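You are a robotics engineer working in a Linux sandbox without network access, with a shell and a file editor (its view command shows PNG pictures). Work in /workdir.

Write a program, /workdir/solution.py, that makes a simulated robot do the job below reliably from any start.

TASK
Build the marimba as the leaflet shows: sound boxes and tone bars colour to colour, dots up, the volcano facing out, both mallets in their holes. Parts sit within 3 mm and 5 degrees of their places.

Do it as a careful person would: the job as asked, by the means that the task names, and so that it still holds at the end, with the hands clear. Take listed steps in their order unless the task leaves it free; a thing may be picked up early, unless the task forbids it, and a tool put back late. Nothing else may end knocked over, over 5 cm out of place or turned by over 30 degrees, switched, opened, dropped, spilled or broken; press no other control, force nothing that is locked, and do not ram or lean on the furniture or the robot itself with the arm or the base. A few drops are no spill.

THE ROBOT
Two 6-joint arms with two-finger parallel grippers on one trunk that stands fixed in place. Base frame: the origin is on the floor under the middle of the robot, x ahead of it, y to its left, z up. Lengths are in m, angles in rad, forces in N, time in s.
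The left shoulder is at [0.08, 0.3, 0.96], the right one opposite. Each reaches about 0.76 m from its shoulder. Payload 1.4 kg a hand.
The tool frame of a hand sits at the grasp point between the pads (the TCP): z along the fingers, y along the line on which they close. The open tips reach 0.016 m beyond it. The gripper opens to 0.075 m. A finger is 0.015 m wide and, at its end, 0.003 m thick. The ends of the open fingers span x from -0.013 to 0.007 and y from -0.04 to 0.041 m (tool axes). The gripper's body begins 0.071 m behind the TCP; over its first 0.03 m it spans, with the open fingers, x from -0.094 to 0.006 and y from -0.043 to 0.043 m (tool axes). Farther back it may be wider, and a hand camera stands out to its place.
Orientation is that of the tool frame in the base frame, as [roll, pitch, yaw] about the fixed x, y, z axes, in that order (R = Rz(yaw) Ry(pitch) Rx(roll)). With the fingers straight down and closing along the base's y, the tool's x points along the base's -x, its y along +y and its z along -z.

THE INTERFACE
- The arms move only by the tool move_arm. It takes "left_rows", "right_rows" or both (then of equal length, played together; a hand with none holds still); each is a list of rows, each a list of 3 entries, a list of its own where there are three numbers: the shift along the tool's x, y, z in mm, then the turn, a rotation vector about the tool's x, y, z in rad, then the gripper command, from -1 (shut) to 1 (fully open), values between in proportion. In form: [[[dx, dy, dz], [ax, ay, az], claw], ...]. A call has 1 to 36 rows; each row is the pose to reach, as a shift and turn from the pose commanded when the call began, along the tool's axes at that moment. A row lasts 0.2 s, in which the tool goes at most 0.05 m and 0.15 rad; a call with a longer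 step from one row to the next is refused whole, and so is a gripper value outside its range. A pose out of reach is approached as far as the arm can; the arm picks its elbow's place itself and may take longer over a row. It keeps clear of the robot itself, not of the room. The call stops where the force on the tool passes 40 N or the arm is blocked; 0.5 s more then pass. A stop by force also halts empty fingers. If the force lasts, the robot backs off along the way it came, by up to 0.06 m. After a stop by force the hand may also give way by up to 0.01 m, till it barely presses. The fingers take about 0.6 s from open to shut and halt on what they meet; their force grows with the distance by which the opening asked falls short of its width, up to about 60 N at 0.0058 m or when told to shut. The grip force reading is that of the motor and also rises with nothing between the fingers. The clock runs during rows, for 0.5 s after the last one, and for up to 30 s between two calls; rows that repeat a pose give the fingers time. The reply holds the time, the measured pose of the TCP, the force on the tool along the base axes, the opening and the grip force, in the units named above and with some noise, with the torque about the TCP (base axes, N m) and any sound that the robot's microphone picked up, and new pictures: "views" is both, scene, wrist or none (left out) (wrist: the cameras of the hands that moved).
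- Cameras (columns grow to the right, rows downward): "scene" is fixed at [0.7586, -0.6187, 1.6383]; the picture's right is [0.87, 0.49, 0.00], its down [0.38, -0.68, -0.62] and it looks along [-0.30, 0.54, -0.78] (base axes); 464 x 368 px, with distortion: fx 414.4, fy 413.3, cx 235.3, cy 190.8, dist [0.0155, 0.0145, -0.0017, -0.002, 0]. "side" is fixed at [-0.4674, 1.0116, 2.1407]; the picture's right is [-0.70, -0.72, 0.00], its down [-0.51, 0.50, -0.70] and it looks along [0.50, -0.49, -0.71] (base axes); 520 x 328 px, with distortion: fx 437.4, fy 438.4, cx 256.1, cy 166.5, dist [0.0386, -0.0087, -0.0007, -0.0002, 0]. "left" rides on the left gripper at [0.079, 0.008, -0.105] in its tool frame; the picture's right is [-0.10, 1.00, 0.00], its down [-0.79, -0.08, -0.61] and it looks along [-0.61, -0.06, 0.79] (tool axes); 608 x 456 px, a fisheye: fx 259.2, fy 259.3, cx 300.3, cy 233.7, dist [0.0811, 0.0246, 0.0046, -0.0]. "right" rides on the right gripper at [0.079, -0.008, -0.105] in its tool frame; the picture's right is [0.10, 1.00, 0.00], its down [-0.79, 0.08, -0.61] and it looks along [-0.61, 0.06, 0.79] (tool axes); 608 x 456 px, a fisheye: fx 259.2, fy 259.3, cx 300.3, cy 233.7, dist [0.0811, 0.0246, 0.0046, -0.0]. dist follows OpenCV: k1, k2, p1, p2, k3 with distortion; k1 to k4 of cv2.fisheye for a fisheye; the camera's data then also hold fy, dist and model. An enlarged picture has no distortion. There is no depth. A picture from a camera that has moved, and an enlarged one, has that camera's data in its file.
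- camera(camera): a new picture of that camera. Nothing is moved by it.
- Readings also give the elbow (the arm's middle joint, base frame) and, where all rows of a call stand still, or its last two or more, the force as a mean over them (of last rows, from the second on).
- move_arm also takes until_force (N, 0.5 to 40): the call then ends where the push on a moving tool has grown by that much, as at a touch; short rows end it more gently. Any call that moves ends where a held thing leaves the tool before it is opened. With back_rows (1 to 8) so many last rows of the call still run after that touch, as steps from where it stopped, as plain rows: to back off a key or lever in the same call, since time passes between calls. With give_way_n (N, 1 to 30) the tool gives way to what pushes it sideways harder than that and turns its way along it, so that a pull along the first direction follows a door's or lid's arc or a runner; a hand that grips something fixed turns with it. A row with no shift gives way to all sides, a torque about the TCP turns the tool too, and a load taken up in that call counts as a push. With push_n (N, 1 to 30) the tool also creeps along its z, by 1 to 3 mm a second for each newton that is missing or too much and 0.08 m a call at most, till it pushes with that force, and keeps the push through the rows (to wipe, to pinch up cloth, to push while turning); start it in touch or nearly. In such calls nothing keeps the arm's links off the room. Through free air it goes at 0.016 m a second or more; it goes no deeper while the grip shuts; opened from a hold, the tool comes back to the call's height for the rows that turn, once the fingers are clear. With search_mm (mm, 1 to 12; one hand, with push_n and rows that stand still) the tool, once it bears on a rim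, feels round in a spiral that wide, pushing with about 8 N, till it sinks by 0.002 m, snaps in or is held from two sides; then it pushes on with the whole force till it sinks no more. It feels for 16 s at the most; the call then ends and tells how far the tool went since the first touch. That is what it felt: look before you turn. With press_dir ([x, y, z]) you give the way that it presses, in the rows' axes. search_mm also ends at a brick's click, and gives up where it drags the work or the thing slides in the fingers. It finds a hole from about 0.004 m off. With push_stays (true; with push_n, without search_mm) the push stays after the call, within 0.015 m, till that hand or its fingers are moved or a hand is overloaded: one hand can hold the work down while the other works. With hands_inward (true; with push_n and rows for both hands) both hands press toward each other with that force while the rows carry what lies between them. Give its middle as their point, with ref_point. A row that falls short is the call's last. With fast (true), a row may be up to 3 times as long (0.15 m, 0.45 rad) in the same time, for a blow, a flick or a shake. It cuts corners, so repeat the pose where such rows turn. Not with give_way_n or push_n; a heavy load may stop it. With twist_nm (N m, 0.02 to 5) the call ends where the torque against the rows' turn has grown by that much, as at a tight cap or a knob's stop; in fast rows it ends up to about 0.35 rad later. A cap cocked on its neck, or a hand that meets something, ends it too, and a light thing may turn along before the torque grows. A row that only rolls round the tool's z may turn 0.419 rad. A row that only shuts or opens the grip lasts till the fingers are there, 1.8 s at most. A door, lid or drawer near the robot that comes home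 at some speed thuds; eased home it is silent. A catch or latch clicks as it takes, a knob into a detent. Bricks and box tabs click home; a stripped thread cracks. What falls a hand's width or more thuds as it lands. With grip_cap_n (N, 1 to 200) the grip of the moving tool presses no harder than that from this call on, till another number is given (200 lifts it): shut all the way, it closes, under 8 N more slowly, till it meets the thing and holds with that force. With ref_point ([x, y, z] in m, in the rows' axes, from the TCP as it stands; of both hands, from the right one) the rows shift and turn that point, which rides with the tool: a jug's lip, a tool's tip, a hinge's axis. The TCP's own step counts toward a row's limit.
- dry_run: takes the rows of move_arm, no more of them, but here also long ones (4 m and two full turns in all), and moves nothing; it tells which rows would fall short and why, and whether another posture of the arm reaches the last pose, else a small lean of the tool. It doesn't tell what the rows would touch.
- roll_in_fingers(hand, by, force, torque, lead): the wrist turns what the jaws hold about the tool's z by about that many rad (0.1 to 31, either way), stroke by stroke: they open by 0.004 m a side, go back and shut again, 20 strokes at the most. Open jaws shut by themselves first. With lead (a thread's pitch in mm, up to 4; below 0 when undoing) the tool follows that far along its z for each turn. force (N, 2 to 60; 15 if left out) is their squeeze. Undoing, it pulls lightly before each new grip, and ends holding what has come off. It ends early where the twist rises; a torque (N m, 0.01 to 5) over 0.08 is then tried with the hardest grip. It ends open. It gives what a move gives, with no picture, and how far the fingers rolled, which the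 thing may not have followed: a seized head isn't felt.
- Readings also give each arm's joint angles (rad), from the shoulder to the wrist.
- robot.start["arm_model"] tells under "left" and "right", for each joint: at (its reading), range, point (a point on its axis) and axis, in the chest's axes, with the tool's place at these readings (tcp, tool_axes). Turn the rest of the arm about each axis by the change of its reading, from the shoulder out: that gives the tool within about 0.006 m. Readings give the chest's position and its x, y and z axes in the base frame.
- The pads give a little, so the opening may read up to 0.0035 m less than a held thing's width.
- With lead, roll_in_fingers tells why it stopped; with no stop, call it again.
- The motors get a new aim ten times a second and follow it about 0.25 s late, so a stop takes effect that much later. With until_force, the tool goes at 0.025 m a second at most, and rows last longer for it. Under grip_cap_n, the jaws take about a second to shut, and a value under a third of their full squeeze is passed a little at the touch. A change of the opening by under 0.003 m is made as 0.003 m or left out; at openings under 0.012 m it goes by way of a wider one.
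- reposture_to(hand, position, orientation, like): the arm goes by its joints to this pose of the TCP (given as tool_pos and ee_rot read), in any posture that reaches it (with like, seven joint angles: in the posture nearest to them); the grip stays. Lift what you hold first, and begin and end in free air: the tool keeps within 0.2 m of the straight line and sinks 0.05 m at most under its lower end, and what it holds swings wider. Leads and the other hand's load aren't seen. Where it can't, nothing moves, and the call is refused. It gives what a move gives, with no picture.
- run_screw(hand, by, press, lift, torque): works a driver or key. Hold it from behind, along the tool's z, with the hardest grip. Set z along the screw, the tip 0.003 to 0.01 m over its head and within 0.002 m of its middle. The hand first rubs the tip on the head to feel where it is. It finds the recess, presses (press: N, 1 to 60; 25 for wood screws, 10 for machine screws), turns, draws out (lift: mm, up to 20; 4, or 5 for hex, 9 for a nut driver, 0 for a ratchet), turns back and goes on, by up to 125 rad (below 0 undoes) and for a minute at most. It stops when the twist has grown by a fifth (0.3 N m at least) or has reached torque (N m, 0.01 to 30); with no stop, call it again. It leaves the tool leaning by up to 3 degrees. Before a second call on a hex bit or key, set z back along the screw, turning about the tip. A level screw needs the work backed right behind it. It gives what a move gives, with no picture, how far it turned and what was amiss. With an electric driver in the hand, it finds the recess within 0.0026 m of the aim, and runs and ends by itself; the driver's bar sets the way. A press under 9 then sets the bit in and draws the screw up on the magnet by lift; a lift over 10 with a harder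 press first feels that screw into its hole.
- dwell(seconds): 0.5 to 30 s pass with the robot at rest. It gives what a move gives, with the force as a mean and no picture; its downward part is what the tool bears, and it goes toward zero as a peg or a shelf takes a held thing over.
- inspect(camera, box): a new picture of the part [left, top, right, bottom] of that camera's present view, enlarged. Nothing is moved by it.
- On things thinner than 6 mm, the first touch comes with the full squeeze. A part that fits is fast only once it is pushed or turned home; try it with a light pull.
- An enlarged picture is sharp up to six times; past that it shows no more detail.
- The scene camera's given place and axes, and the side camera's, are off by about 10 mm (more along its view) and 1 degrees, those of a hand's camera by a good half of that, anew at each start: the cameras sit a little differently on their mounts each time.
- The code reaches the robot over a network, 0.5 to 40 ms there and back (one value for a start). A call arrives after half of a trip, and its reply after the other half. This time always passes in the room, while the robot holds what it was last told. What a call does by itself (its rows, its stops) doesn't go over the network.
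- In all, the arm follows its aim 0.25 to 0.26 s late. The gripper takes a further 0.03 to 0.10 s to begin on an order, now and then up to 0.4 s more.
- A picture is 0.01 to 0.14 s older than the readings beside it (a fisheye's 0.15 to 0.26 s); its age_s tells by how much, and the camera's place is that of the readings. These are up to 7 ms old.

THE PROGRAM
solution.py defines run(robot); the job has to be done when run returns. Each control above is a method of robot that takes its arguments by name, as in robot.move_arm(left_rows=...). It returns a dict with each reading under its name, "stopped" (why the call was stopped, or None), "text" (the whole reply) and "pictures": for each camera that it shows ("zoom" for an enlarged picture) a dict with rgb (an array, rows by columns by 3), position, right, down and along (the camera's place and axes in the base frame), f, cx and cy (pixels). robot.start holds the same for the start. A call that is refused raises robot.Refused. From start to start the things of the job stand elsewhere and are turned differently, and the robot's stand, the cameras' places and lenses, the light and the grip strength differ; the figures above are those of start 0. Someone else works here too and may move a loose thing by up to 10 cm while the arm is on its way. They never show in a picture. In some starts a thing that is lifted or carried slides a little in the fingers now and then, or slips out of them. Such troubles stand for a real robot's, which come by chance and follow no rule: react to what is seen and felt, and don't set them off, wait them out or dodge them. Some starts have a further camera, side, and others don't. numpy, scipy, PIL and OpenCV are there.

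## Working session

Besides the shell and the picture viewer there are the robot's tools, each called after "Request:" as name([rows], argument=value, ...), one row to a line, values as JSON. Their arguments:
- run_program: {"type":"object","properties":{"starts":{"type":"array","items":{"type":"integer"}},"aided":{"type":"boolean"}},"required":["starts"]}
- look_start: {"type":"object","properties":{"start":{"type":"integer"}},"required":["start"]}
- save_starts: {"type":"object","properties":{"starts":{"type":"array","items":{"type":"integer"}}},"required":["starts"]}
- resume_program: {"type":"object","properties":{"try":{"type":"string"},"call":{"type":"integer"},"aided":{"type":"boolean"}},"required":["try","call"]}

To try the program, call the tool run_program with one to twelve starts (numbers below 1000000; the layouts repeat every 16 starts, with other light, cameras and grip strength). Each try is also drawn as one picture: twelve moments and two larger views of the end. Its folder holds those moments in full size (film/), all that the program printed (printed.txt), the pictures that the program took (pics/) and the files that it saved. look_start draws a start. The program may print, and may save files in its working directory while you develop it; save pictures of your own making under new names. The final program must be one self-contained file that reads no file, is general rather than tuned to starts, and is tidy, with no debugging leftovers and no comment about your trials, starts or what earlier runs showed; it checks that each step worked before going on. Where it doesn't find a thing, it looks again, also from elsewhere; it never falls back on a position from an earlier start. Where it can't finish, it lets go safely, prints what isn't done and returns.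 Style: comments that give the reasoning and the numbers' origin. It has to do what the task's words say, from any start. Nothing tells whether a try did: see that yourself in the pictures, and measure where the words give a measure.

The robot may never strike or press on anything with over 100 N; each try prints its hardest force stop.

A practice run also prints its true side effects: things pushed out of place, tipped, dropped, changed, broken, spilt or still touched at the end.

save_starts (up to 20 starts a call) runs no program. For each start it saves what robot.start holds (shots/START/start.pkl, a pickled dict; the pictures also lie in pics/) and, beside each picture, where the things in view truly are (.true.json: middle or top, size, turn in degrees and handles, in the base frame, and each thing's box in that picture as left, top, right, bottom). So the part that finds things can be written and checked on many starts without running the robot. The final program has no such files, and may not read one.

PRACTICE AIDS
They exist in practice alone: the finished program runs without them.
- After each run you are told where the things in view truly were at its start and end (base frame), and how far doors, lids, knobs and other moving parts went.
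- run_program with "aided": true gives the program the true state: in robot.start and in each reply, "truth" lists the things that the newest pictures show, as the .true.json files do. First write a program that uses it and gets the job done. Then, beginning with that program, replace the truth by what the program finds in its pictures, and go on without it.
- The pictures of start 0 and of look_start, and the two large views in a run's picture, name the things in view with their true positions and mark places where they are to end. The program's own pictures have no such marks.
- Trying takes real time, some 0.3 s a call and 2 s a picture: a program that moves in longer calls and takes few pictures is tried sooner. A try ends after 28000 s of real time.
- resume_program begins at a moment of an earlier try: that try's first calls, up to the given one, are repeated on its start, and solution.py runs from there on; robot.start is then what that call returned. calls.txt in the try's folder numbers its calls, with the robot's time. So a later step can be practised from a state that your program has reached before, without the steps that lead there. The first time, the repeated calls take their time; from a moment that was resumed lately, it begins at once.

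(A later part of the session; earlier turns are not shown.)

```bash
cd /workdir; cat src/e_arm.py
```

```text
# ======================================================================================
# The arms: kinematics, a model of their errors, and moves that allow for joint friction
# ======================================================================================

# Link lengths and joint ranges (less a reserve for the friction allowance) from the robot's arm_model.
UPPER_ARM, FOREARM, ELBOW_KINK = 0.264, np.hypot(0.245, 0.06), np.arctan2(0.06, 0.245)
WRIST_LINK, WRIST_TO_TCP = 0.074, np.array([0.044, 0, 0.1663])
FINGERS_DOWN = np.diag([-1.0, 1.0, -1.0])
LOWEST = np.array([-1.7, -1.45, 0.46, -1.49, 0.27, -2.01])
HIGHEST = np.array([1.7, 1.98, 2.75, 1.49, 2.87, 2.01])
FULL_OPENING = 0.075

# How far each joint stays behind its aim (friction over stiffness), and each link behind its motor.
FRICTION, FRICTION_BY_LOAD = np.array([0.007, 0.011, 0.019, 0.023, 0.016, 0.014]), np.array([0, 0.0018, 0, 0, 0, 0])
DROOP = np.array([0, 0.0004, 0.0006, 0, 0, 0])
BACKLASH = np.array([0.0028, 0.0011, 0.0007, 0.0015, 0.0024, 0.0026])
# Friction at rest is a third higher than in motion, which makes for a least step of each joint.
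LEAST_STEP, JOINT_SETS = np.array([0.003, 0.012, 0.011, 0.007, 0.004, 0.006]), grid(*[(0, 1)] * 6)
STIFFNESS = np.array([80, 80, 80, 10, 10, 10])      # N m / rad, from the force readings against the lag
MOST_PUSH = 19                                      # N; much more, and the soft wrist lags so far that it counts as blocked

# The unknowns of an arm and their spread: the pose of its base, the joints' zeros, their sag
# per N m, the backlash, the camera's seat, and a remainder that changes as the joints move.
BASE, ZERO, SAG, LASH, SEAT, REST = (slice(k, k + 6) for k in range(0, 36, 6))
USUAL_ERRORS = np.concatenate([[0, 0, -0.002, 0, -0.013, 0], [0, 0, 0.007, 0, 0, 0], [0, 0.001, 0.0007, 0.005, 0.002, 0],
                               BACKLASH, [0.001, 0.0024, -0.0028, 0, 0, 0], np.zeros(6)])
ERROR_SPREAD = np.concatenate([[0.02, 0.02, 0.003, 0.007, 0.009, 0.015], [0.01, 0.009, 0.01, 0.033, 0.025, 0.03],
                               [1e-6, 0.0007, 0.0012, 0.004, 0.004, 0.002], [0.0004] * 6,
                               [0.004, 0.004, 0.009, 0.008, 0.008, 0.008], [0.0008] * 3 + [0.0015] * 3])


def chain(side, q):
    """A point on each joint's axis, the axes and the tool's pose. side: 1 right, -1 left."""
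    q = np.asarray(q, float)
    pan = rz(side * q[..., 0])
    foot = np.broadcast_to([0.06, -0.3 * side, 0.96], q.shape[:-1] + (3,))
    shoulder = foot + 0.02 * pan[..., 0]
    elbow = shoulder + UPPER_ARM * (pan @ ry(q[..., 1]))[..., 2]
    wrist = elbow + FOREARM * (pan @ ry(q[..., 1] + q[..., 2] - ELBOW_KINK))[..., 2]
    link = pan @ ry(q[..., 1:4].sum(-1) - np.pi)
    knuckle = wrist - WRIST_LINK * link[..., 2]
    R = link @ rx(side * (np.pi / 2 - q[..., 4])) @ rz(-side * q[..., 5]) @ FINGERS_DOWN
    axes = [side * pan[..., 2], pan[..., 1], pan[..., 1], pan[..., 1], -side * link[..., 0], side * R[..., 2]]
    return (np.stack([foot, shoulder, elbow, wrist, knuckle, knuckle], -2), np.stack(axes, -2),
            pose(R, knuckle + R @ WRIST_TO_TCP))


def joints_for(side, T):
    """The joint angles for tool poses, elbow up. Out of reach the elbow comes out straight."""
    R = T[..., :3, :3]
    knuckle = T[..., :3, 3] - R @ WRIST_TO_TCP - [0.06, -0.3 * side, 0.96]
    pan = np.arctan2(knuckle[..., 1], knuckle[..., 0])
    M = rz(-pan) @ R @ FINGERS_DOWN
    pitch = np.arctan2(M[..., 0, 2], M[..., 2, 2])
    out = norm(knuckle[..., :2]) - 0.02 + WRIST_LINK * np.sin(pitch)
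    high = knuckle[..., 2] + WRIST_LINK * np.cos(pitch)
    bend = np.arccos(np.clip((out ** 2 + high ** 2 - UPPER_ARM ** 2 - FOREARM ** 2) / (2 * UPPER_ARM * FOREARM), -1, 1))
    lean = np.arctan2(out, high) - np.arctan2(FOREARM * np.sin(bend), UPPER_ARM + FOREARM * np.cos(bend))
    return np.stack([side * pan, lean, bend + ELBOW_KINK, pitch + np.pi - lean - bend - ELBOW_KINK,
                     np.pi / 2 + side * np.arcsin(np.clip(M[..., 1, 2], -1, 1)),
                     -side * np.arctan2(M[..., 1, 0], M[..., 1, 1])], -1)


def weight_on_joints(side, q):
    """Torques of gravity (N m), for rough link masses: they only scale the sag."""
    points, axes, tool = chain(side, q)
    centres = np.concatenate([(points[..., 1:5, :] + points[..., 2:, :]) / 2,
                              spot(tool, (-0.035, 0, -0.1))[..., None, :]], -2)
    pulls = np.array([12.8, 9.8, 4.4, 3.9, 6.9]) * (np.arange(5) >= np.arange(6)[:, None] - 1)
    levers = pulls @ centres - pulls.sum(1)[:, None] * points
    return (np.cross(levers, -UP) * axes).sum(-1)


LINKS = FINGERS + [HAND, WRIST, FOREARM_LINK, UPPER_LINK]


def hand_poses(tool, opening):
    half = np.multiply.outer(opening, (0, 0.5, 0))
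    return [tool @ shift(-half), tool @ shift(half), tool]


def link_poses(side, q, opening):
    points, _, tool = chain(side, q)
    pan, pitches = rz(side * q[..., 0]), np.cumsum(q[..., 1:4], -1)
    return [*hand_poses(tool, opening),
            pose(pan @ ry(pitches[..., 2] - np.pi), points[..., 4, :]),
            pose(pan @ ry(pitches[..., 1]), points[..., 2, :]), pose(pan @ ry(pitches[..., 0]), points[..., 1, :])]


def twist_pose(twist):
    return pose(rexp(twist[3:]), twist[:3])


def twist_between(A, B):
    """Shift and turn, in the base's axes, that take pose A to pose B."""
    return np.concatenate([B[:3, 3] - A[:3, 3], rlog(B[:3, :3] @ A[:3, :3].T)])


def read_pose(reply, name):
    return pose(Rotation.from_euler("xyz", reply[name + "_ee_rot"]).as_matrix(), reply[name + "_tool_pos"])


class Setback(Exception):
    """A step didn't go as planned; the message says how."""


class Arm:
    """Joint angles called q are those that the links truly have; `motors` are those read."""

    def __init__(self, robot, name):
        self.robot, self.name, self.side = robot, name, 1 if name == "right" else -1
        self.errors, self.doubt = USUAL_ERRORS.copy(), np.diag(ERROR_SPREAD ** 2)
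        self.mount = inv(read_pose(robot.start, name)) @ camera_pose(robot.start["pictures"][name])
        self.held, self.hold, self.mishaps, self.last_seen, self.gain = None, None, 0, np.zeros(6), None
        self.lash, self.push, self.motors, self.adrift = np.zeros(6), np.zeros(6), None, False
        self.read(robot.start)
        self.aim, self.opening, self.trail = self.motors.copy(), min(self.width, FULL_OPENING), [self.q]

    def read(self, reply):
        """The angles come rounded to 0.001 rad; the finer reading of the TCP's place refines them."""
        motors = np.array(reply[self.name + "_joint angles"])[[0, 1, 3, 4, 5, 6]]
        points, axes, tool = chain(self.side, motors)
        slope = np.cross(axes, tool[:3, 3] - points)
        motors += slope @ np.linalg.solve(slope.T @ slope + 0.03 * np.eye(3), reply[self.name + "_tool_pos"] - tool[:3, 3])
        if self.motors is not None:
            self.lash = np.clip(self.lash + (motors - self.motors) / BACKLASH, -1, 1)
        self.motors, self.width = motors, reply[self.name + "_width"]
        self.carry_along()

    def carry_along(self):
        if self.held:
            self.held.T = self.tool @ self.hold

    # ---- where the links truly are

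    def base(self, errors):
        foot = shift((0.06, -0.3 * self.side, 0.96))
        return foot @ twist_pose(errors[BASE]) @ inv(foot)

    def give(self, q, lash, errors):
        return errors[ZERO] + errors[REST] + errors[SAG] * weight_on_joints(self.side, q) - errors[LASH] * lash

    @property
    def q(self):
        return self.motors + self.give(self.motors, self.lash, self.errors)

    @property
    def tool(self):
        return self.tool_at(self.q)

    @property
    def lens(self):
        """The camera's pose in the tool's frame."""
        return self.mount @ twist_pose(self.errors[SEAT])

    @property
    def lowest(self):
        return np.maximum(LOWEST + self.errors[ZERO], LOWEST - [1, 1, 0, 1, 1, 1])

    @property
    def highest(self):
        return HIGHEST + self.errors[ZERO]

    @property
    def load(self):
        return self.held and (self.held.shape, self.hold)

    def tool_at(self, q):
        return self.base(self.errors) @ chain(self.side, q)[2]

    def solve(self, T):
        """Joint angles for true tool poses, and how far (rad) they keep inside the joints' ranges."""
        q = joints_for(self.side, inv(self.base(self.errors)) @ T)
        return q, np.minimum(q - self.lowest, self.highest - q).min(-1)

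    def links(self, q, opening):
        base = self.base(self.errors)
        return [Thing("robot", shape, base @ T) for shape, T in zip(LINKS, link_poses(self.side, q, opening))]

    def expect(self, view, on_hand=False):
        """The freedom of a view of this arm's camera: against the room, or else against the hand."""
        motors, lash, _ = view.postures[self.name]
        keeps = np.ones(36)
        keeps[REST] = np.exp(-norm(motors - self.last_seen) / 0.15)
        self.errors, self.last_seen = self.errors * keeps, motors
        self.doubt = self.doubt * np.outer(keeps, keeps) + np.diag((1 - keeps ** 2) * ERROR_SPREAD ** 2)

        def camera(errors):
            own = self.errors if on_hand else errors
            tool = self.base(own) @ chain(self.side, motors + self.give(motors, lash, own))[2]
            return tool @ self.mount @ twist_pose(errors[SEAT])

        now = camera(self.errors)
        slope = np.transpose([twist_between(now, camera(self.errors + 1e-5 * change)) for change in np.eye(36)]) / 1e-5
        basis = np.linalg.cholesky(slope @ self.doubt @ slope.T + np.diag([0.0002] * 3 + [0.0006] * 3) ** 2)
        self.gain = self.doubt @ slope.T @ np.linalg.inv(basis).T
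        return basis

    def learn(self, moved, covariance):
        """Kalman's update, from how a fit moved the view within the freedom that expect gave."""
        self.errors = self.errors + self.gain @ moved
        self.doubt = self.doubt - self.gain @ (np.eye(6) - covariance) @ self.gain.T

    # ---- moving

    def send(self, aims, opening=None):
        """Play the motors' aims as rows, split where a row or a call would be too long.
        The jaws change only after a third of the way, when they have left the last tight place."""
        poses, last, before = [], self.aim, self.opening
        self.opening = before if opening is None else float(np.clip(opening, 0, FULL_OPENING))
        for aim in aims:
            far, turn = gap(*chain(self.side, [last, aim])[2])
            parts = int(max(far / 0.046, turn / 0.14)) + 1
            poses += [last + (aim - last) * (k + 1) / parts for k in range(parts)]
            last = aim
        claws = [2 * (before if k < len(poses) // 3 else self.opening) / FULL_OPENING - 1 for k in range(len(poses))]
        while poses:
            steps = inv(chain(self.side, self.aim)[2]) @ chain(self.side, poses[:36])[2]
            turns = rlog(steps[:, :3, :3])
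            count = leading(norm(turns) < 2.9)
            rows = [[(step[:3, 3] / MM).tolist(), turn.tolist(), claw] for step, turn, claw in zip(steps[:count], turns, claws)]
            try:
                reply = self.robot.move_arm(**{self.name + "_rows": rows})
            except self.robot.Refused as refusal:
                self.start_afresh()
                raise Setback(f"the {self.name} arm refused a move: {refusal}")
            self.aim, poses, claws = poses[count - 1], poses[count:], claws[count:]
            self.read(reply)
            short = gap(*chain(self.side, [self.aim, self.motors])[2])[0] if "out of reach" in reply["text"] else 0
            if reply["stopped"] or short or self.adrift:
                self.start_afresh()
            if reply["stopped"] or short > 0.025:
                raise Setback(f"the {self.name} arm was stopped: {reply['stopped'] or 'out of reach'}")

    def start_afresh(self):
        """Rows count from the last commanded pose, which is unknown after a stop or a row that fell short; so command
        the present one, less what a joint has been forced past its end. If that is refused, it is tried after the next move."""
        ends = np.array(self.robot.start["arm_model"][self.name]["range"])[[0, 1, 3, 4, 5, 6]]
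        self.aim, self.push, aim = self.motors, np.zeros(6), np.clip(self.motors, ends[:, 0] + 0.01, ends[:, 1] - 0.01)
        tool = chain(self.side, aim)[2]
        try:
            self.read(self.robot.reposture_to(hand=self.name, position=tool[:3, 3].tolist(), like=np.insert(aim, 2, 0).tolist(),
                                              orientation=Rotation.from_matrix(tool[:3, :3]).as_euler("xyz").tolist()))
            self.aim, self.adrift = aim, False
        except self.robot.Refused:
            self.adrift = True
        TRACE('afresh', self.name, self.adrift)

    def grip(self, opening):
        """The motors are let off meanwhile, so that the fingers can centre on what they meet."""
        self.send([self.motors] * 2, opening)

    def aim_for(self, q, push, share):
        weight = weight_on_joints(self.side, q)
        return (q - self.give(q, push, self.errors) - DROOP * weight
                + share * (FRICTION + FRICTION_BY_LOAD * np.abs(weight)) * push)

    def bracing(self, q, force):
        """How far the joints give when the fingertips exert a force."""
        joints, axes, tool = chain(self.side, q)
        return np.cross(axes, tool[..., None, :3, 3] - joints) @ force / STIFFNESS

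    def follow(self, path, opening=None, force=(0, 0, 0)):
        """Go through the joint angles of path, one a row. Each motor is aimed beyond its goal by most
        of its friction, the way it is going, so that it arrives just short and needn't turn back."""
        aims, last, aim, travel = [], self.q, self.motors, np.zeros(6)
        self.trail += list(path)
        for q in path:
            moving = np.abs(q - last) > LEAST_STEP / 3
            way = np.where(moving | (np.sign(q - last) == self.push), np.sign(q - last), 0)
            travel = np.where(way * travel < 0, 0, travel) + np.abs(way) * (q - last)
            aim = np.where(way, self.aim_for(q, way, 0.95), aim)
            self.push, last = np.where(way, way, self.push), np.where(way, q, last)
            aims.append(aim + self.bracing(q, force))
        self.send(aims + aims[-1:], opening)
        self.lash = np.where(np.abs(travel) > 0.02, np.sign(travel), self.lash)
        self.carry_along()

    def glide(self, goal, step=0.008, **options):
        """Go straight to a pose of the tool, ever slower at the end, or the joints would overshoot and stick."""
        far, turn = gap(self.tool, goal)
        far, left = max(far, 0.15 * turn, 2 * MM), np.append(0, np.cumsum(np.minimum(MM * 2.0 ** np.arange(99), step)))
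        left = left[:np.searchsorted(left, far) + 1]
        q = self.solve(blend(self.tool, goal, 1 - left[-2::-1] / left[-1]))[0]
        self.follow(np.clip(q, self.lowest - 0.04, self.highest + 0.02), **options)

    def creep(self, start, goal, stride, lag, step=0.008):
        """Glide in strides, so as not to press on for long; gives False as soon as the hand is held back by `lag`."""
        count = int(np.ceil(gap(start, goal)[0] / stride - 0.01))
        for T in blend(start, goal, np.linspace(0, 1, count + 1))[1:]:
            self.glide(T, step)
            TRACE('crept', (inv(T) @ self.tool)[:3, 3] * 1000)
            if gap(self.tool, T)[0] > lag:
                return False
        return True

    def settle(self, goal, points, within, loose=None, tries=3):
        """Bring some points of the tool's frame to where they are at the pose `goal`; gives the miss. A joint
        sticks until it is asked for a least step, so only those are moved that are worth it, and one that
        stayed stuck is pushed harder. A miss along `loose` (a direction) doesn't count."""
        weights, share = np.eye(3) - (0 if loose is None else np.outer(loose, loose)), np.ones(6)
        while True:
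            joints, axes, tool = chain(self.side, self.q)
            slope = np.cross(axes, carry(tool, points)[:, None] - joints) @ weights / np.sqrt(len(points))
            slope = np.vstack([np.hstack(slope).T, 0.02 * axes.T])
            misses = (carry(goal, points) - carry(self.tool, points)) @ weights
            wanted = np.append(misses / np.sqrt(len(points)), 0.02 * twist_between(self.tool, goal)[3:])
            steps = np.linalg.pinv(slope * JOINT_SETS[:, None]) @ wanted * JOINT_SETS
            scatter = np.maximum(0.35 * LEAST_STEP, LEAST_STEP - np.abs(steps)) * JOINT_SETS * norm(slope.T)
            step = steps[(norm(steps @ slope.T - wanted) ** 2 + norm(scatter) ** 2 + norm(steps * LEVERS / 8) ** 2).argmin()]
            if not tries or not step.any() or norm(misses).max() < within:
                return norm(misses).max()
            before, self.push, tries = self.motors, np.sign(step), tries - 1
            self.send([np.where(step, self.aim_for(self.q + part * step, self.push, share), before) for part in (0, 0.5, 1)])
            share = np.where(np.abs(self.motors - before) < 0.25 * np.abs(step), share + 0.17, 1)

    # Joints that start together don't keep step, so a narrow place is entered by a dip of as few as will do.

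    def dip_turn(self, goal, points, way):
        """The turn of one joint, or else two, for each metre that some points go down a way to the pose `goal`."""
        joints, axes, tool = chain(self.side, self.solve(goal)[0])
        slope = np.cross(axes, spot(tool, points.mean(0)) - joints) @ (np.eye(3) + 9 * np.outer(way, way))
        sets = JOINT_SETS[JOINT_SETS.sum(1) < 3]
        turns = -10 * way @ np.linalg.pinv(slope * sets[:, :, None])
        return turns[(norm(turns @ slope + 10 * way) + 0.3 * np.abs(turns) @ LEVERS + 0.35 * sets.sum(1)).argmin()]

    def before_dip(self, goal, points, height, way=UP):
        return self.tool_at(self.solve(goal)[0] - height * self.dip_turn(goal, points, way))

    def line_up(self, goal, points, height, way=UP):
        """Bring some points of the tool's frame to where a dip by `height` leads them to the pose `goal`."""
        ready = self.before_dip(goal, points, height, way)
        self.settle(ready, points, 0.4 * MM, unit(spot(goal - ready, points.mean(0))))

    def dip(self, goal, points, beyond=0.0, way=UP):
        """Gives how far the points stay short."""
        def height():
            return spot(self.tool - goal, points.mean(0)) @ way + beyond

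        self.follow(np.linspace(self.q, self.q + height() * self.dip_turn(goal, points, way), 4)[1:])
        return height()

    def haul(self, move, press):
        """Push something over the table, or drag it while bearing down on it with `press` N, of which it takes 0.4 to slide.
        The force is corrected by how far the hand stays behind: it gives 6 mm for each newton.
        It ends early if the fingers ride up over the thing or, in a drag, sink off it, or if the robot halts the arm."""
        start, way, force, done, miss = self.tool, unit(move), press * (0.4 * unit(move) - UP), 0.0, np.zeros(3)
        with contextlib.suppress(Setback):
            if press:
                self.glide(shift(-3 * MM * UP) @ self.tool, force=-press * UP)
                start = self.tool
            for _ in range(int(norm(move) / 0.013) + 12):
                done = min(done + np.clip(0.022 - miss @ way, 0, 0.013), norm(move))
                goal = shift(done * way) @ start
                self.follow(np.linspace(self.q, self.solve(goal)[0], 4)[1:], force=force)
                miss = (goal - self.tool)[:3, 3]
                TRACE('haul', miss * 1000, force)
                force = force + 140 * miss * [1, 1, 0]
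                if (not -18 * MM < miss[2] < (8 if press else 22) * MM or norm(force) > MOST_PUSH
                        or done == norm(move) and miss @ way < 4 * MM):
                    break
        return (self.tool - start)[:3, 3] * [1, 1, 0]
```

```bash
cd /workdir; sed -n 1,215p src/h_plan.py; grep -n "def clearance" -A32 src/b_shape.py; grep -n "MALLET" src/c_models.py
```

```text
# ======================================================================================
# Planning: how to hold a part, how to get in and out with it, and how to get from here to there
# ======================================================================================

# The room that each block of a link is given even in the tightest place (fingers from tip to root,
# hand, wrist, forearm, upper arm), and what is asked for on top of that on the way between places.
PADS = MM * np.array([1, 0.5, 0.5, 2] * 2 + [5, 7, 7, 7, 7, 7] + [10] * 3 + [15] * 3)
HAND_BLOCKS = 14
ROOMY, TRANSIT_ROOM = 5 * MM, 16 * MM
SELF_PAD = 7 * MM       # rows fall short up to 5 mm off the trunk, and aims lie a little beyond their goals
# Points of a finger's pad, as x and z of the tool, and the one by which a grasp is aimed.
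PAD_POINTS, PINCH = MM * grid((-4, 0, 4), (-5, -1, 3, 7, 10.5)), np.array([0, 0, 6 * MM])
# About how far (m) the hand moves for a radian of each joint.
LEVERS = np.array([0.45, 0.5, 0.4, 0.25, 0.2, 0.12])
WAY_STEPS = np.arange(0, 0.17, 0.005)

# A way leads out of a tight place, whose last stretch is `narrow` long. A stop is the hand round a part.
Way = collections.namedtuple("Way", "direction length narrow cost")
Stop = collections.namedtuple("Stop", "arm pose grasp opening room empty_way loaded_way cost")


def hand_blocks(tool, opening):
    return np.concatenate([blocks_at(link.blocks, T) for link, T in zip(LINKS, hand_poses(tool, opening))], -3)


def arm_blocks(arm, q, opening):
    base = arm.base(arm.errors)
    return np.concatenate([blocks_at(link.blocks, base @ T)
                           for link, T in zip(LINKS, link_poses(arm.side, q, opening))], -3)


def solid(things):
    """The blocks of some things. The table is left out: heights tell that more cheaply."""
    return np.concatenate([blocks_at(thing.shape.blocks, thing.T) for thing in things if thing.shape is not TABLE])


def distance(thing, other, enough):
    return clearance(solid([thing])[None], solid([other]), enough)[0]


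def strain(q, margin):
    """A price for postures near a joint's end or with the elbow nearly straight, where aims are less exact."""
    return 0.6 * np.clip(1 - margin / 0.15, 0, 1) ** 2 + 1.8 * np.clip(1 - (q[..., 2] - LOWEST[2]) / 0.5, 0, 1) ** 2


def tightness(room):
    return 2 * (1 - np.clip(room / ROOMY, 0, 1)) ** 2


def traits(tools):
    """Numbers in which poses of the tool that work much alike lie within 1 of each other."""
    return np.concatenate([spot(tools, PINCH) / 0.012, tools[..., :3, 1] / 0.5, tools[..., :3, 2] / 0.3], -1)


def assorted(tools, costs, count):
    """The index of some poses: the cheapest, then again and again the cheapest of those unlike the chosen."""
    marks, costs, chosen = traits(tools), np.array(costs, float), []
    while len(chosen) < min(count, len(costs)) and np.isfinite(costs.min()):
        chosen.append(costs.argmin())
        unlike = norm(marks - marks[chosen[-1]])
        costs += np.where(unlike < 0.7, np.inf, np.exp(-unlike ** 2 / 6))
    return np.array(chosen, int)


class Grasps:
    """Ways to pinch a part: the tool's pose T in the part's axes, the width and a cost. Of each, `lean`
    is how the tool stands off that pose while the jaws close; the part then turns into line."""

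    def __init__(self, T, width, cost, number=None, lean=None):
        self.T, self.width, self.cost = np.asarray(T), np.asarray(width), np.asarray(cost)
        self.number = np.arange(len(T)) if number is None else number
        self.lean = np.broadcast_to(np.eye(4), self.T.shape) if lean is None else lean

    def __len__(self):
        return len(self.T)

    def __getitem__(self, chosen):
        return Grasps(*(column[chosen] for column in (self.T, self.width, self.cost, self.number, self.lean)))

    def leaning(self, angles):
        """The same grasps, each also rolled about one fingertip, so that the other finger goes deeper."""
        more, angles = self[np.tile(np.arange(len(self)), len(angles))], np.repeat(angles, len(self))
        tip = np.c_[np.zeros(len(more)), -np.sign(angles) * more.width / 2, np.full(len(more), FINGER_TIP * MM)]
        more.lean, more.cost = shift(tip) @ pose(rx(angles)) @ shift(-tip), more.cost + 0.4 * (angles != 0) + 4 * np.abs(angles)
        return more


def pinches_across(block, axis):
    """Tool poses that close along an axis of a block, and the share of the pads that bears in each."""
    low, high, others = block.min(0), block.max(0), [(axis + 1) % 3, (axis + 2) % 3]
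    spans = [np.linspace(low[k] + 2 * MM, high[k] - 2 * MM, int(np.clip((high[k] - low[k]) / 0.008, 3, 9)) | 1)
             if k != axis and high[k] - low[k] > 0.009 else [(low[k] + high[k]) / 2] for k in range(3)]
    closing = np.eye(3)[:, [others[1], axis, others[0]]] @ rz(np.array([0, np.pi]))
    R = (closing[:, None] @ ry(np.arange(0, 360, 10) * DEG)).reshape(-1, 3, 3)
    T = (pose(R, grid(*spans)[:, None]) @ shift(-PINCH)).reshape(-1, 4, 4)
    pad = carry(T, np.insert(PAD_POINTS, 1, 0, 1))[..., others]
    bearing = ((pad > low[others] - 0.01 * MM) & (pad < high[others] + 0.01 * MM)).all(-1).mean(-1)
    return T[bearing > 0.35], np.full((bearing > 0.35).sum(), high[axis] - low[axis]), bearing[bearing > 0.35]


@functools.cache
def grasps_of(shape):
    """The cost grows as less of the pads bears and as the lever to the part's middle grows.
    Pads touch a mallet only along its axis. It is best held from above: a level hand sags, which jams the stick in its hole."""
    found = ([pinches_across(MM * cuboid((-radius, radius), (-4, 4), zs), 0)
              for radius, zs in ((4, (0, 172)), (12.5, (177, 191)))]
             if shape is MALLET else [pinches_across(block, axis) for block in shape.blocks[:2] for axis in range(3)
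                                      if np.ptp(block[:, axis]) < 0.065 and (axis < 2 or len(shape.blocks) == 1)])
    T, width, bearing = (np.concatenate(column) for column in zip(*found))
    fits = clearance(hand_blocks(T, width + MM), shape.blocks, MM, np.where(PADS > 2 * MM, PADS, 0)[:HAND_BLOCKS]) > 0
    T, width, bearing = T[fits], width[fits], bearing[fits]
    if shape is MALLET:
        T = (pose(rz(np.arange(0, 180, 30) * DEG))[:, None] @ T).reshape(-1, 4, 4)
        width, bearing = np.tile(width, 6), np.tile(bearing, 6)
    return Grasps(T, width, 2 * (1 - bearing) ** 2 + (norm(spot(T, PINCH) - shape.middle) / 0.1) ** 2
                  + (shape is MALLET) * 1.5 * np.minimum(1 + T[:, 2, 2], 1))


class Space:
    """What an arm has to keep clear of. A load is a shape and its pose in the tool's frame."""

    def __init__(self, arm, things, edge):
        self.arm, self.fixed, self.edge = arm, solid(things), edge

    def room(self, q, opening, enough=TRANSIT_ROOM, also=None, force=(0, 0, 0)):
        """The room beyond its pads that the arm has in some postures. Fingertips may go right down to the table."""
        blocks = arm_blocks(self.arm, q, opening)
        heights = blocks[..., 2].min(-1) - TABLE_TOP
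        room = np.where(PADS < 2 * MM, np.minimum(4 * heights, heights + 4 * MM), heights - PADS).min(-1)
        fixed = self.fixed if also is None else np.concatenate([self.fixed, also])
        room[room > 0] = np.minimum(room[room > 0], clearance(blocks[room > 0], fixed, enough, PADS))
        near = (room > 0) & (blocks[:, :HAND_BLOCKS, :, 0].min((1, 2)) < TRUNK.high[0] + 0.05)
        if near.any():
            # The robot shuns its own trunk by the motors' aims, so those must be clear too.
            aims = q[near] - self.arm.errors[ZERO] + self.arm.bracing(q[near], force)
            hand = hand_blocks(chain(self.arm.side, aims)[2], np.broadcast_to(opening, len(q))[near])
            room[near] = np.minimum(room[near], clearance(hand, TRUNK.blocks, enough, SELF_PAD))
        return np.minimum(room, enough)

    def brink(self, centres):
        """For parts with these middles, from 0 to 1, how easily a clumsy finger would push them off the table."""
        return np.clip((self.edge + 0.05 - centres[..., 0]) / 0.03, 0, 1) * (centres[..., 2] < LYING)

    def peril(self, centres):
        """A price for holding parts with these middles so near the edge that they would bounce off the table if they slipped."""
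        height = centres[..., 2] - LYING
        return (1.5 * np.clip((self.edge + 0.02 + 0.5 * np.minimum(height, 0.12) - centres[..., 0]) / 0.05, 0, 1)
                * np.clip(height / 0.05, 0, 1))

    def load_room(self, q, load, chosen=slice(None)):
        blocks = blocks_at(load[0].blocks, self.arm.tool_at(q) @ load[1])
        return np.minimum(clearance(blocks, self.fixed[chosen], TRANSIT_ROOM), blocks[..., 2].min((1, 2)) - TABLE_TOP)

    def way_out(self, tool, opening, load=None, also=None):
        """The best straight way from a tight place into the open, if there is one.
        Blocks that the load sits deep in are a socket, and out of a socket the only way is up."""
        back, inward = -tool[:3, 2], unit((0.06 - tool[0, 3], -0.3 * self.arm.side - tool[1, 3], 0))
        directions, socket = [back, unit(back + UP), UP, unit(back + inward / 2)], np.zeros(len(self.fixed), bool)
        if load:
            own = blocks_at(load[0].blocks, tool @ load[1])
            socket = clearance(self.fixed[:, None], own, MM) < -4 * MM
            slants = [unit(UP + rz(turn) @ inward * 0.7) for turn in np.array([0, 1, -1, 2]) * np.pi / 2]
            directions = [UP] if socket.any() else [UP, unit(back + UP), back, *slants, unit((1.5, 0, 1))]
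        best = None
        for rank, direction in enumerate(directions):
            q, margin = self.arm.solve(shift(np.outer(WAY_STEPS, direction)) @ tool)
            q = q[:leading(margin > 0)]
            if len(q) < 3:
                continue
            room = self.room(q, opening, also=also)
            passable, squeeze = room > min(room[0], ROOMY) * 0.7 - 0.3 * MM, 0
            if load:
                beside = self.load_room(q, load, ~socket)
                passable &= beside > min(beside[0], 0) - 1.5 * MM
                squeeze, room = max(-beside[2:].min(), 0), np.minimum(room, self.load_room(q, load))
            worth = (room - 0.04 * WAY_STEPS[:len(q)])[:max(leading(passable), 1)]
            end = int(worth.argmax())
            cost = 0.1 * rank + (1 - room[end] / TRANSIT_ROOM) ** 2 + squeeze / (2 * MM)
            if load and not socket.any():
                cost += self.peril(spot(tool @ load[1], load[0].middle) + np.outer(WAY_STEPS[:end + 1], direction)).max()
            if end > 1 and room[end] > 3 * MM and (best is None or cost < best.cost):
                tight = end - leading(room[end:0:-1] > min(room[0], ROOMY) + 2 * MM)
                best = Way(direction, WAY_STEPS[end], WAY_STEPS[min(tight + 1, end)], cost)
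            if best and best.cost < 0.1 * rank + 0.15:
                break
        return best


class Route:
    """A way for an arm between two postures. The room asked for grows from what the ends have.
    A load stays low and over the table, in case it slips."""

    def __init__(self, space, start, goal, opening, load):
        self.space, self.arm, self.opening, self.load = space, space.arm, opening, load
        self.ends, self.wish = np.array([start, goal]), 0.9 * TRANSIT_ROOM
        self.at_ends = self.room(self.ends) - 0.25 * np.abs(self.room(self.ends)) - MM

    def room(self, q):
        room = self.space.room(q, self.opening)
        return np.minimum(room, self.space.load_room(q, self.load)) if self.load else room

    def lack(self, q):
        asked = np.minimum((self.at_ends + 0.2 * norm((q[:, None] - self.ends) * LEVERS)).min(1), self.wish)
        if not self.load:
            return asked - self.room(q)
        x, y, _ = spot(self.arm.tool_at(np.vstack([self.ends, q])) @ self.load[1], self.load[0].middle).T
        beyond = np.maximum(min(*x[:2] - 0.015, self.space.edge + 0.04) - x, np.abs(y) - max(*np.abs(y[:2]) + 0.03, 0.55))
        return np.maximum(asked - self.room(q), beyond[2:])

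    @staticmethod
    def line(a, b):
        return np.linspace(a, b, int(norm((b - a) * LEVERS) / 0.008) + 2)

    def within_range(self, q):
        return np.clip(q, self.arm.lowest + 0.02, self.arm.highest - 0.02)
176:def clearance(moving, fixed, enough, pads=0.0):
177-    """For each of several placings (p, n, 8, 3) of some blocks, their least distance from the fixed
178-    blocks (m, 8, 3), or (p, m, 8, 3) if those differ too, less each moving block's pad. It is the
179-    widest gap along any separating axis: below zero in an overlap, and never more than `enough`.
180-    The long axes of the arrays are put last, which makes numpy several times faster."""
181-    moving, fixed = (np.ascontiguousarray(blocks.transpose(2, 3, 1, 0), np.float32)
182-                     for blocks in (moving, fixed if fixed.ndim == 4 else fixed[None]))
183-    pads, least = np.broadcast_to(np.float32(pads), moving.shape[2]), np.full(moving.shape[3], float(enough))
184-    reach, bottom, top = (pads + np.float32(enough))[:, None], fixed.min(0), fixed.max(0)
185-    low, high = moving.min(0) - reach, moving.max(0) + reach
186-    own, other = np.nonzero(((low.min(2, initial=9)[:, :, None] < top.max(2, initial=-9)[:, None])
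187-                             & (high.max(2, initial=-9)[:, :, None] > bottom.min(2, initial=9)[:, None])).all(0))
188-    near = True
189-    for axis in range(3):
190-        near = near & (low[axis, own] < top[axis, other]) & (high[axis, own] > bottom[axis, other])
191-    pair, placings = np.nonzero(near)
192-    for start in range(0, len(pair), 1500):
193-        k, placing = pair[start:start + 1500], placings[start:start + 1500]
194-        first, second = (blocks.reshape(8, 3, -1).take(number * blocks.shape[3] + placing % blocks.shape[3], 2)
195-                         for blocks, number in ((moving, own[k]), (fixed, other[k])))
196-        (normals_1, edges_1), (normals_2, edges_2) = block_axes(first), block_axes(second)
197-        axes = np.concatenate([normals_1, normals_2, crossed(edges_1[:, None], edges_2).reshape(9, 3, -1)])
198-        first, second = np.einsum("kdn,adn->kan", first, axes), np.einsum("kdn,adn->kan", second, axes)
199-        gaps = np.maximum(first.min(0) - second.max(0), second.min(0) - first.max(0)).max(0)
200-        np.minimum.at(least, placing, gaps - pads[own[k]])
201-    return least
202-
203-
204-def blocks_at(blocks, T):
205-    """Blocks (n, 8, 3) of a body at one pose or several."""
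206-    return carry(T, blocks.reshape(-1, 3)).reshape(T.shape[:-2] + blocks.shape)
7:FINGER_TIP, MALLET_FOOT, RACK_FLOOR, RACK_TOP = 12.0, 29.0, 8.0, 49.0
134:PANEL, MALLET = Shape(panel_pieces(), [panel_pieces()[0][0]]), mallet_shape()
```

```bash
cd /workdir; cat dev/build.py; cat dev/dbg.py | head -120
```

```text
import sys,glob,os
# usage: build.py LETTERS [extra files]
parts=[open(f).read().rstrip() for f in sorted(glob.glob('/workdir/src/*.py')) if sys.argv[1]=='all' or os.path.basename(f)[0] in sys.argv[1]]
parts+=[open(f).read().rstrip() for f in sys.argv[2:]]
open('/workdir/solution.py','w').write('\n\n\n'.join(parts)+'\n')
import pickle,time,os,sys,traceback,resource
np.set_printoptions(precision=1,suppress=True,linewidth=200)
class Spy:
    def __init__(s,robot,n=0): s.r=robot;s.start=robot.start;s.Refused=robot.Refused;s.n=n;s.t=0;s.t0=time.time();s.inside=0
    def __getattr__(s,n):
        if n.startswith('__'): raise AttributeError(n)
        def call(**kw):
            t=time.time()
            try: r=getattr(s.r,n)(**kw)
            finally: s.n+=1;s.inside+=time.time()-t
            s.t=r.get('t',s.t)
            snd=[l for l in r.get('text','').splitlines() if 'sound' in l.lower() or 'heard' in l.lower()]
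            if snd and 'none' not in snd[0].lower(): say('SOUND',snd[0][:100])
            return r
        return call
class Capped(Exception): pass
CAP=[75,16];SPY=None;MOVES=[];STATE={};BRIEF=[]
def say(*a):
    with open('log.txt','a') as f: f.write(f'[{SPY.n} t{SPY.t:.0f} r{time.time()-SPY.t0:.0f}] '+' '.join(map(str,a))+'\n')
def _overlay(view,sought,scene):
    im=view.raw[:,:,::-1].copy();e=Edges(view,sought,scene,spacing=4,most=900)
    if len(e):
        for u,s,p in zip(e.pixels,e.agreement(),e.plain): im[int(round(u[1])),int(round(u[0]))]=(0,255,0) if s>.5 else (255,128,0) if p else (255,0,255)
    return im
def short(n): return n.replace(' box','B').replace(' bar','b').replace(' mallet','M')
def TRACE(kind,*A):
    if kind=='look':
        arm,views,sought,scores,eye,own,wanted=A;w=STATE['job'].world
        say('look',arm.name[0],len(views),'eye',(eye.basis@eye.moved)*1000,'; '.join(f'{short(t.name)} {s:.2f}/{c:.0f}'+(f' {norm((own[t].basis@own[t].moved)[:3])*1000:.1f}' if t in own else '') for t,(s,c) in scores.items() if s<.5 and c>25 or t in wanted or t.name=='frame'),'SUS '+str(w.suspects) if w.suspects else '')
        os.makedirs('looks',exist_ok=True);pickle.dump(({n:t.T for n,t in w.things.items()},[(v.camera,v.T,v.f,v.centre,[l.T for l in v.riders],[l.T for l in v.others],v.raw[::40,::40].sum()) for v in views],w.gains),open(f'looks/{SPY.n:04d}.pkl','wb'))
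    elif kind=='step':
        checkpoint(A[0])
        if time.time()-SPY.t0>CAP[0]*60 or sum(b[0]=='!' for b in BRIEF)>=CAP[1]: raise Capped()
    elif kind=='options': say('options',str(A[0]).replace('np.float64',''))
    elif kind=='do':
        what,t,p=A;n=short(t.name)
        if what=='take': s=f'| {n} {p.start.arm.name[0].upper()}{p.cost:.1f}'+'h'*len(p.meetings)
        elif what=='held': s='lay' if not p else 'H' if p.meetings else f'p{p.cost:.1f}'
        elif what=='aside': s=f'| ASIDE {n}'
        elif what=='back': s='| BACK'
        elif what=='rake':
            if BRIEF and BRIEF[-1].startswith(('| '+n,'| ASIDE')): return
            s=f'| RAKE {n} {p.arm.name[0].upper()}{p.cost:.1f}'
        else: s=f'| {"drag" if p.press else "push"}{"*" if p.arm.held else ""} {n} {p.arm.name[0].upper()}({p.move[0]*1000:.0f},{p.move[1]*1000:.0f})'
        BRIEF.append(s);say('DO',s)
    elif kind=='setback': BRIEF.append(f'!{SPY.n}');say('SETBACK',A[0])
    elif kind=='reached':
        arm,thing,stop,miss=A;say('reached',thing.name,f'miss {miss*1000:.1f} room {stop.room*1000:.1f} open {stop.opening*1000:.0f}','off(tool)',(inv(tool_of(stop))@arm.tool)[:3,3]*1000,'q',np.round(arm.q,2).tolist())
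    elif kind=='closed': say('closed',f'{A[0].width*1000:.1f}/{A[2]*1000:.1f}')
    elif kind=='lined': say('lined',f'miss {A[2]*1000:.1f} moved {A[3]*1000:.1f}')
    elif kind=='stroke': say('stroke short',A[2]*1000)
    elif kind=='lowered': say('lowered',A[2].mean(0)*1000,f'zmax {A[2][:,2].max()*1000:.1f}')
    elif kind=='put': say('put',A[0].name,(A[0].centre-spot(A[1],A[0].shape.middle))*1000,f'{np.degrees(np.arccos(min(A[0].T[2,2],1))):.1f}deg')
    elif kind=='nudged': say('nudged',A[0].name,'went',(A[0].centre-spot(A[1],A[0].shape.middle))*1000,f'{heading(A[0].T@inv(A[1]))/DEG:.0f}deg planned',(spot(A[2],A[0].shape.middle)-spot(A[1],A[0].shape.middle))*1000,f'{heading(A[2]@inv(A[1]))/DEG:.0f}deg')
    elif kind=='doubt': say('doubt',A[0],f'{A[1]:.2f}/{A[2]:.0f} colour {A[3]:.2f}')
    elif kind=='part':
        if 'stocked' in STATE or A[0]>2: say('part',A[0],A[1],f'{A[2]:.2f} {A[3]:.2f}',A[4].centre*1000 if A[4].T is not None else '')
    elif kind=='fingers': pass
    else: say(kind,*A)
_send=Arm.send
def send(s,aims,opening=None,**o):
    m0,a0=s.motors.copy(),s.aim.copy()
    try: return _send(s,aims,opening,**o)
    finally: MOVES.append((SPY.n,s.side,m0,a0,np.array(aims),s.motors.copy(),bool(s.held),sys._getframe(1).f_code.co_name))
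Arm.send=send
def shape_names(): return dict(frame=FRAME,rack=RACK,table=TABLE,leaflet=LEAFLET,stand=STAND,trunk=TRUNK,**{n:p[0] for n,p in PARTS.items()})
def checkpoint(job):
    w=job.world;os.makedirs('ck',exist_ok=True)
    if not os.path.exists('ck/start.pk'): pickle.dump(SPY.start,open('ck/start.pk','wb'))
    if 'frame' in w.things: STATE['stocked']=1
    d=dict(n=SPY.n,things={n:(t.T,t.doubt) for n,t in w.things.items()},arms={n:{k:(v.name if k=='held' and v else v) for k,v in a.__dict__.items() if k!='robot'} for n,a in w.arms.items()},
           rest={k:v for k,v in w.__dict__.items() if k not in('robot','arms','things','attempt','failures')},failures=[(t.name,T) for t,T in w.failures+[w.attempt]*bool(w.attempt and sys._getframe(2).f_locals.get('upset'))],job={k:v for k,v in job.__dict__.items() if k!='world'})
    pickle.dump(d,open(f'ck/{SPY.n:04d}.pkl','wb'));pickle.dump(MOVES,open('moves.pkl','wb'))
def load_job(path,robot):
    d=pickle.load(open(path,'rb'));robot.n=d['n']
    robot.start=pickle.load(open(os.path.dirname(path)+'/start.pk','rb'))
    job=Job(robot);w=job.world;SH=shape_names();w.things={}
    for n,(T,doubt) in d['things'].items(): w.things[n]=Thing(n,SH[n],T);w.things[n].doubt=doubt
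    w.__dict__.update(d['rest']);job.__dict__.update(d['job']);w.failures=[(w.things.get(n) or Thing(n,None,None),T) for n,T in d['failures']]
    for n,a in w.arms.items():
        a.__dict__.update(d['arms'][n]);a.held=w.things[a.held] if a.held else None
    return job
_print=print
def print(*a):
    if not str(a[0]).startswith('Setback'): _print(*a)
def run(robot):
    global SPY
    SPY=Spy(robot)
    if robot.start['t']>5:
        job=load_job(open('/workdir/resume.txt').read().strip(),SPY);STATE['stocked']=1
    else: job=Job(SPY)
    STATE['job']=job
    try:
        if 'experiment' in globals(): experiment(job)
        else: job.work();job.wind_up()
    except Capped: print('CAPPED, seated',len(job.world.seated))
    except Exception: say(traceback.format_exc());print(traceback.format_exc()[-900:])
    checkpoint(job);say('END',' '.join(BRIEF))
    print(f'{SPY.n} calls, real {time.time()-SPY.t0:.0f}s, in robot {SPY.inside:.0f}s, cpu {time.process_time():.0f}s, {resource.getrusage(0).ru_maxrss//1024}MB')
```

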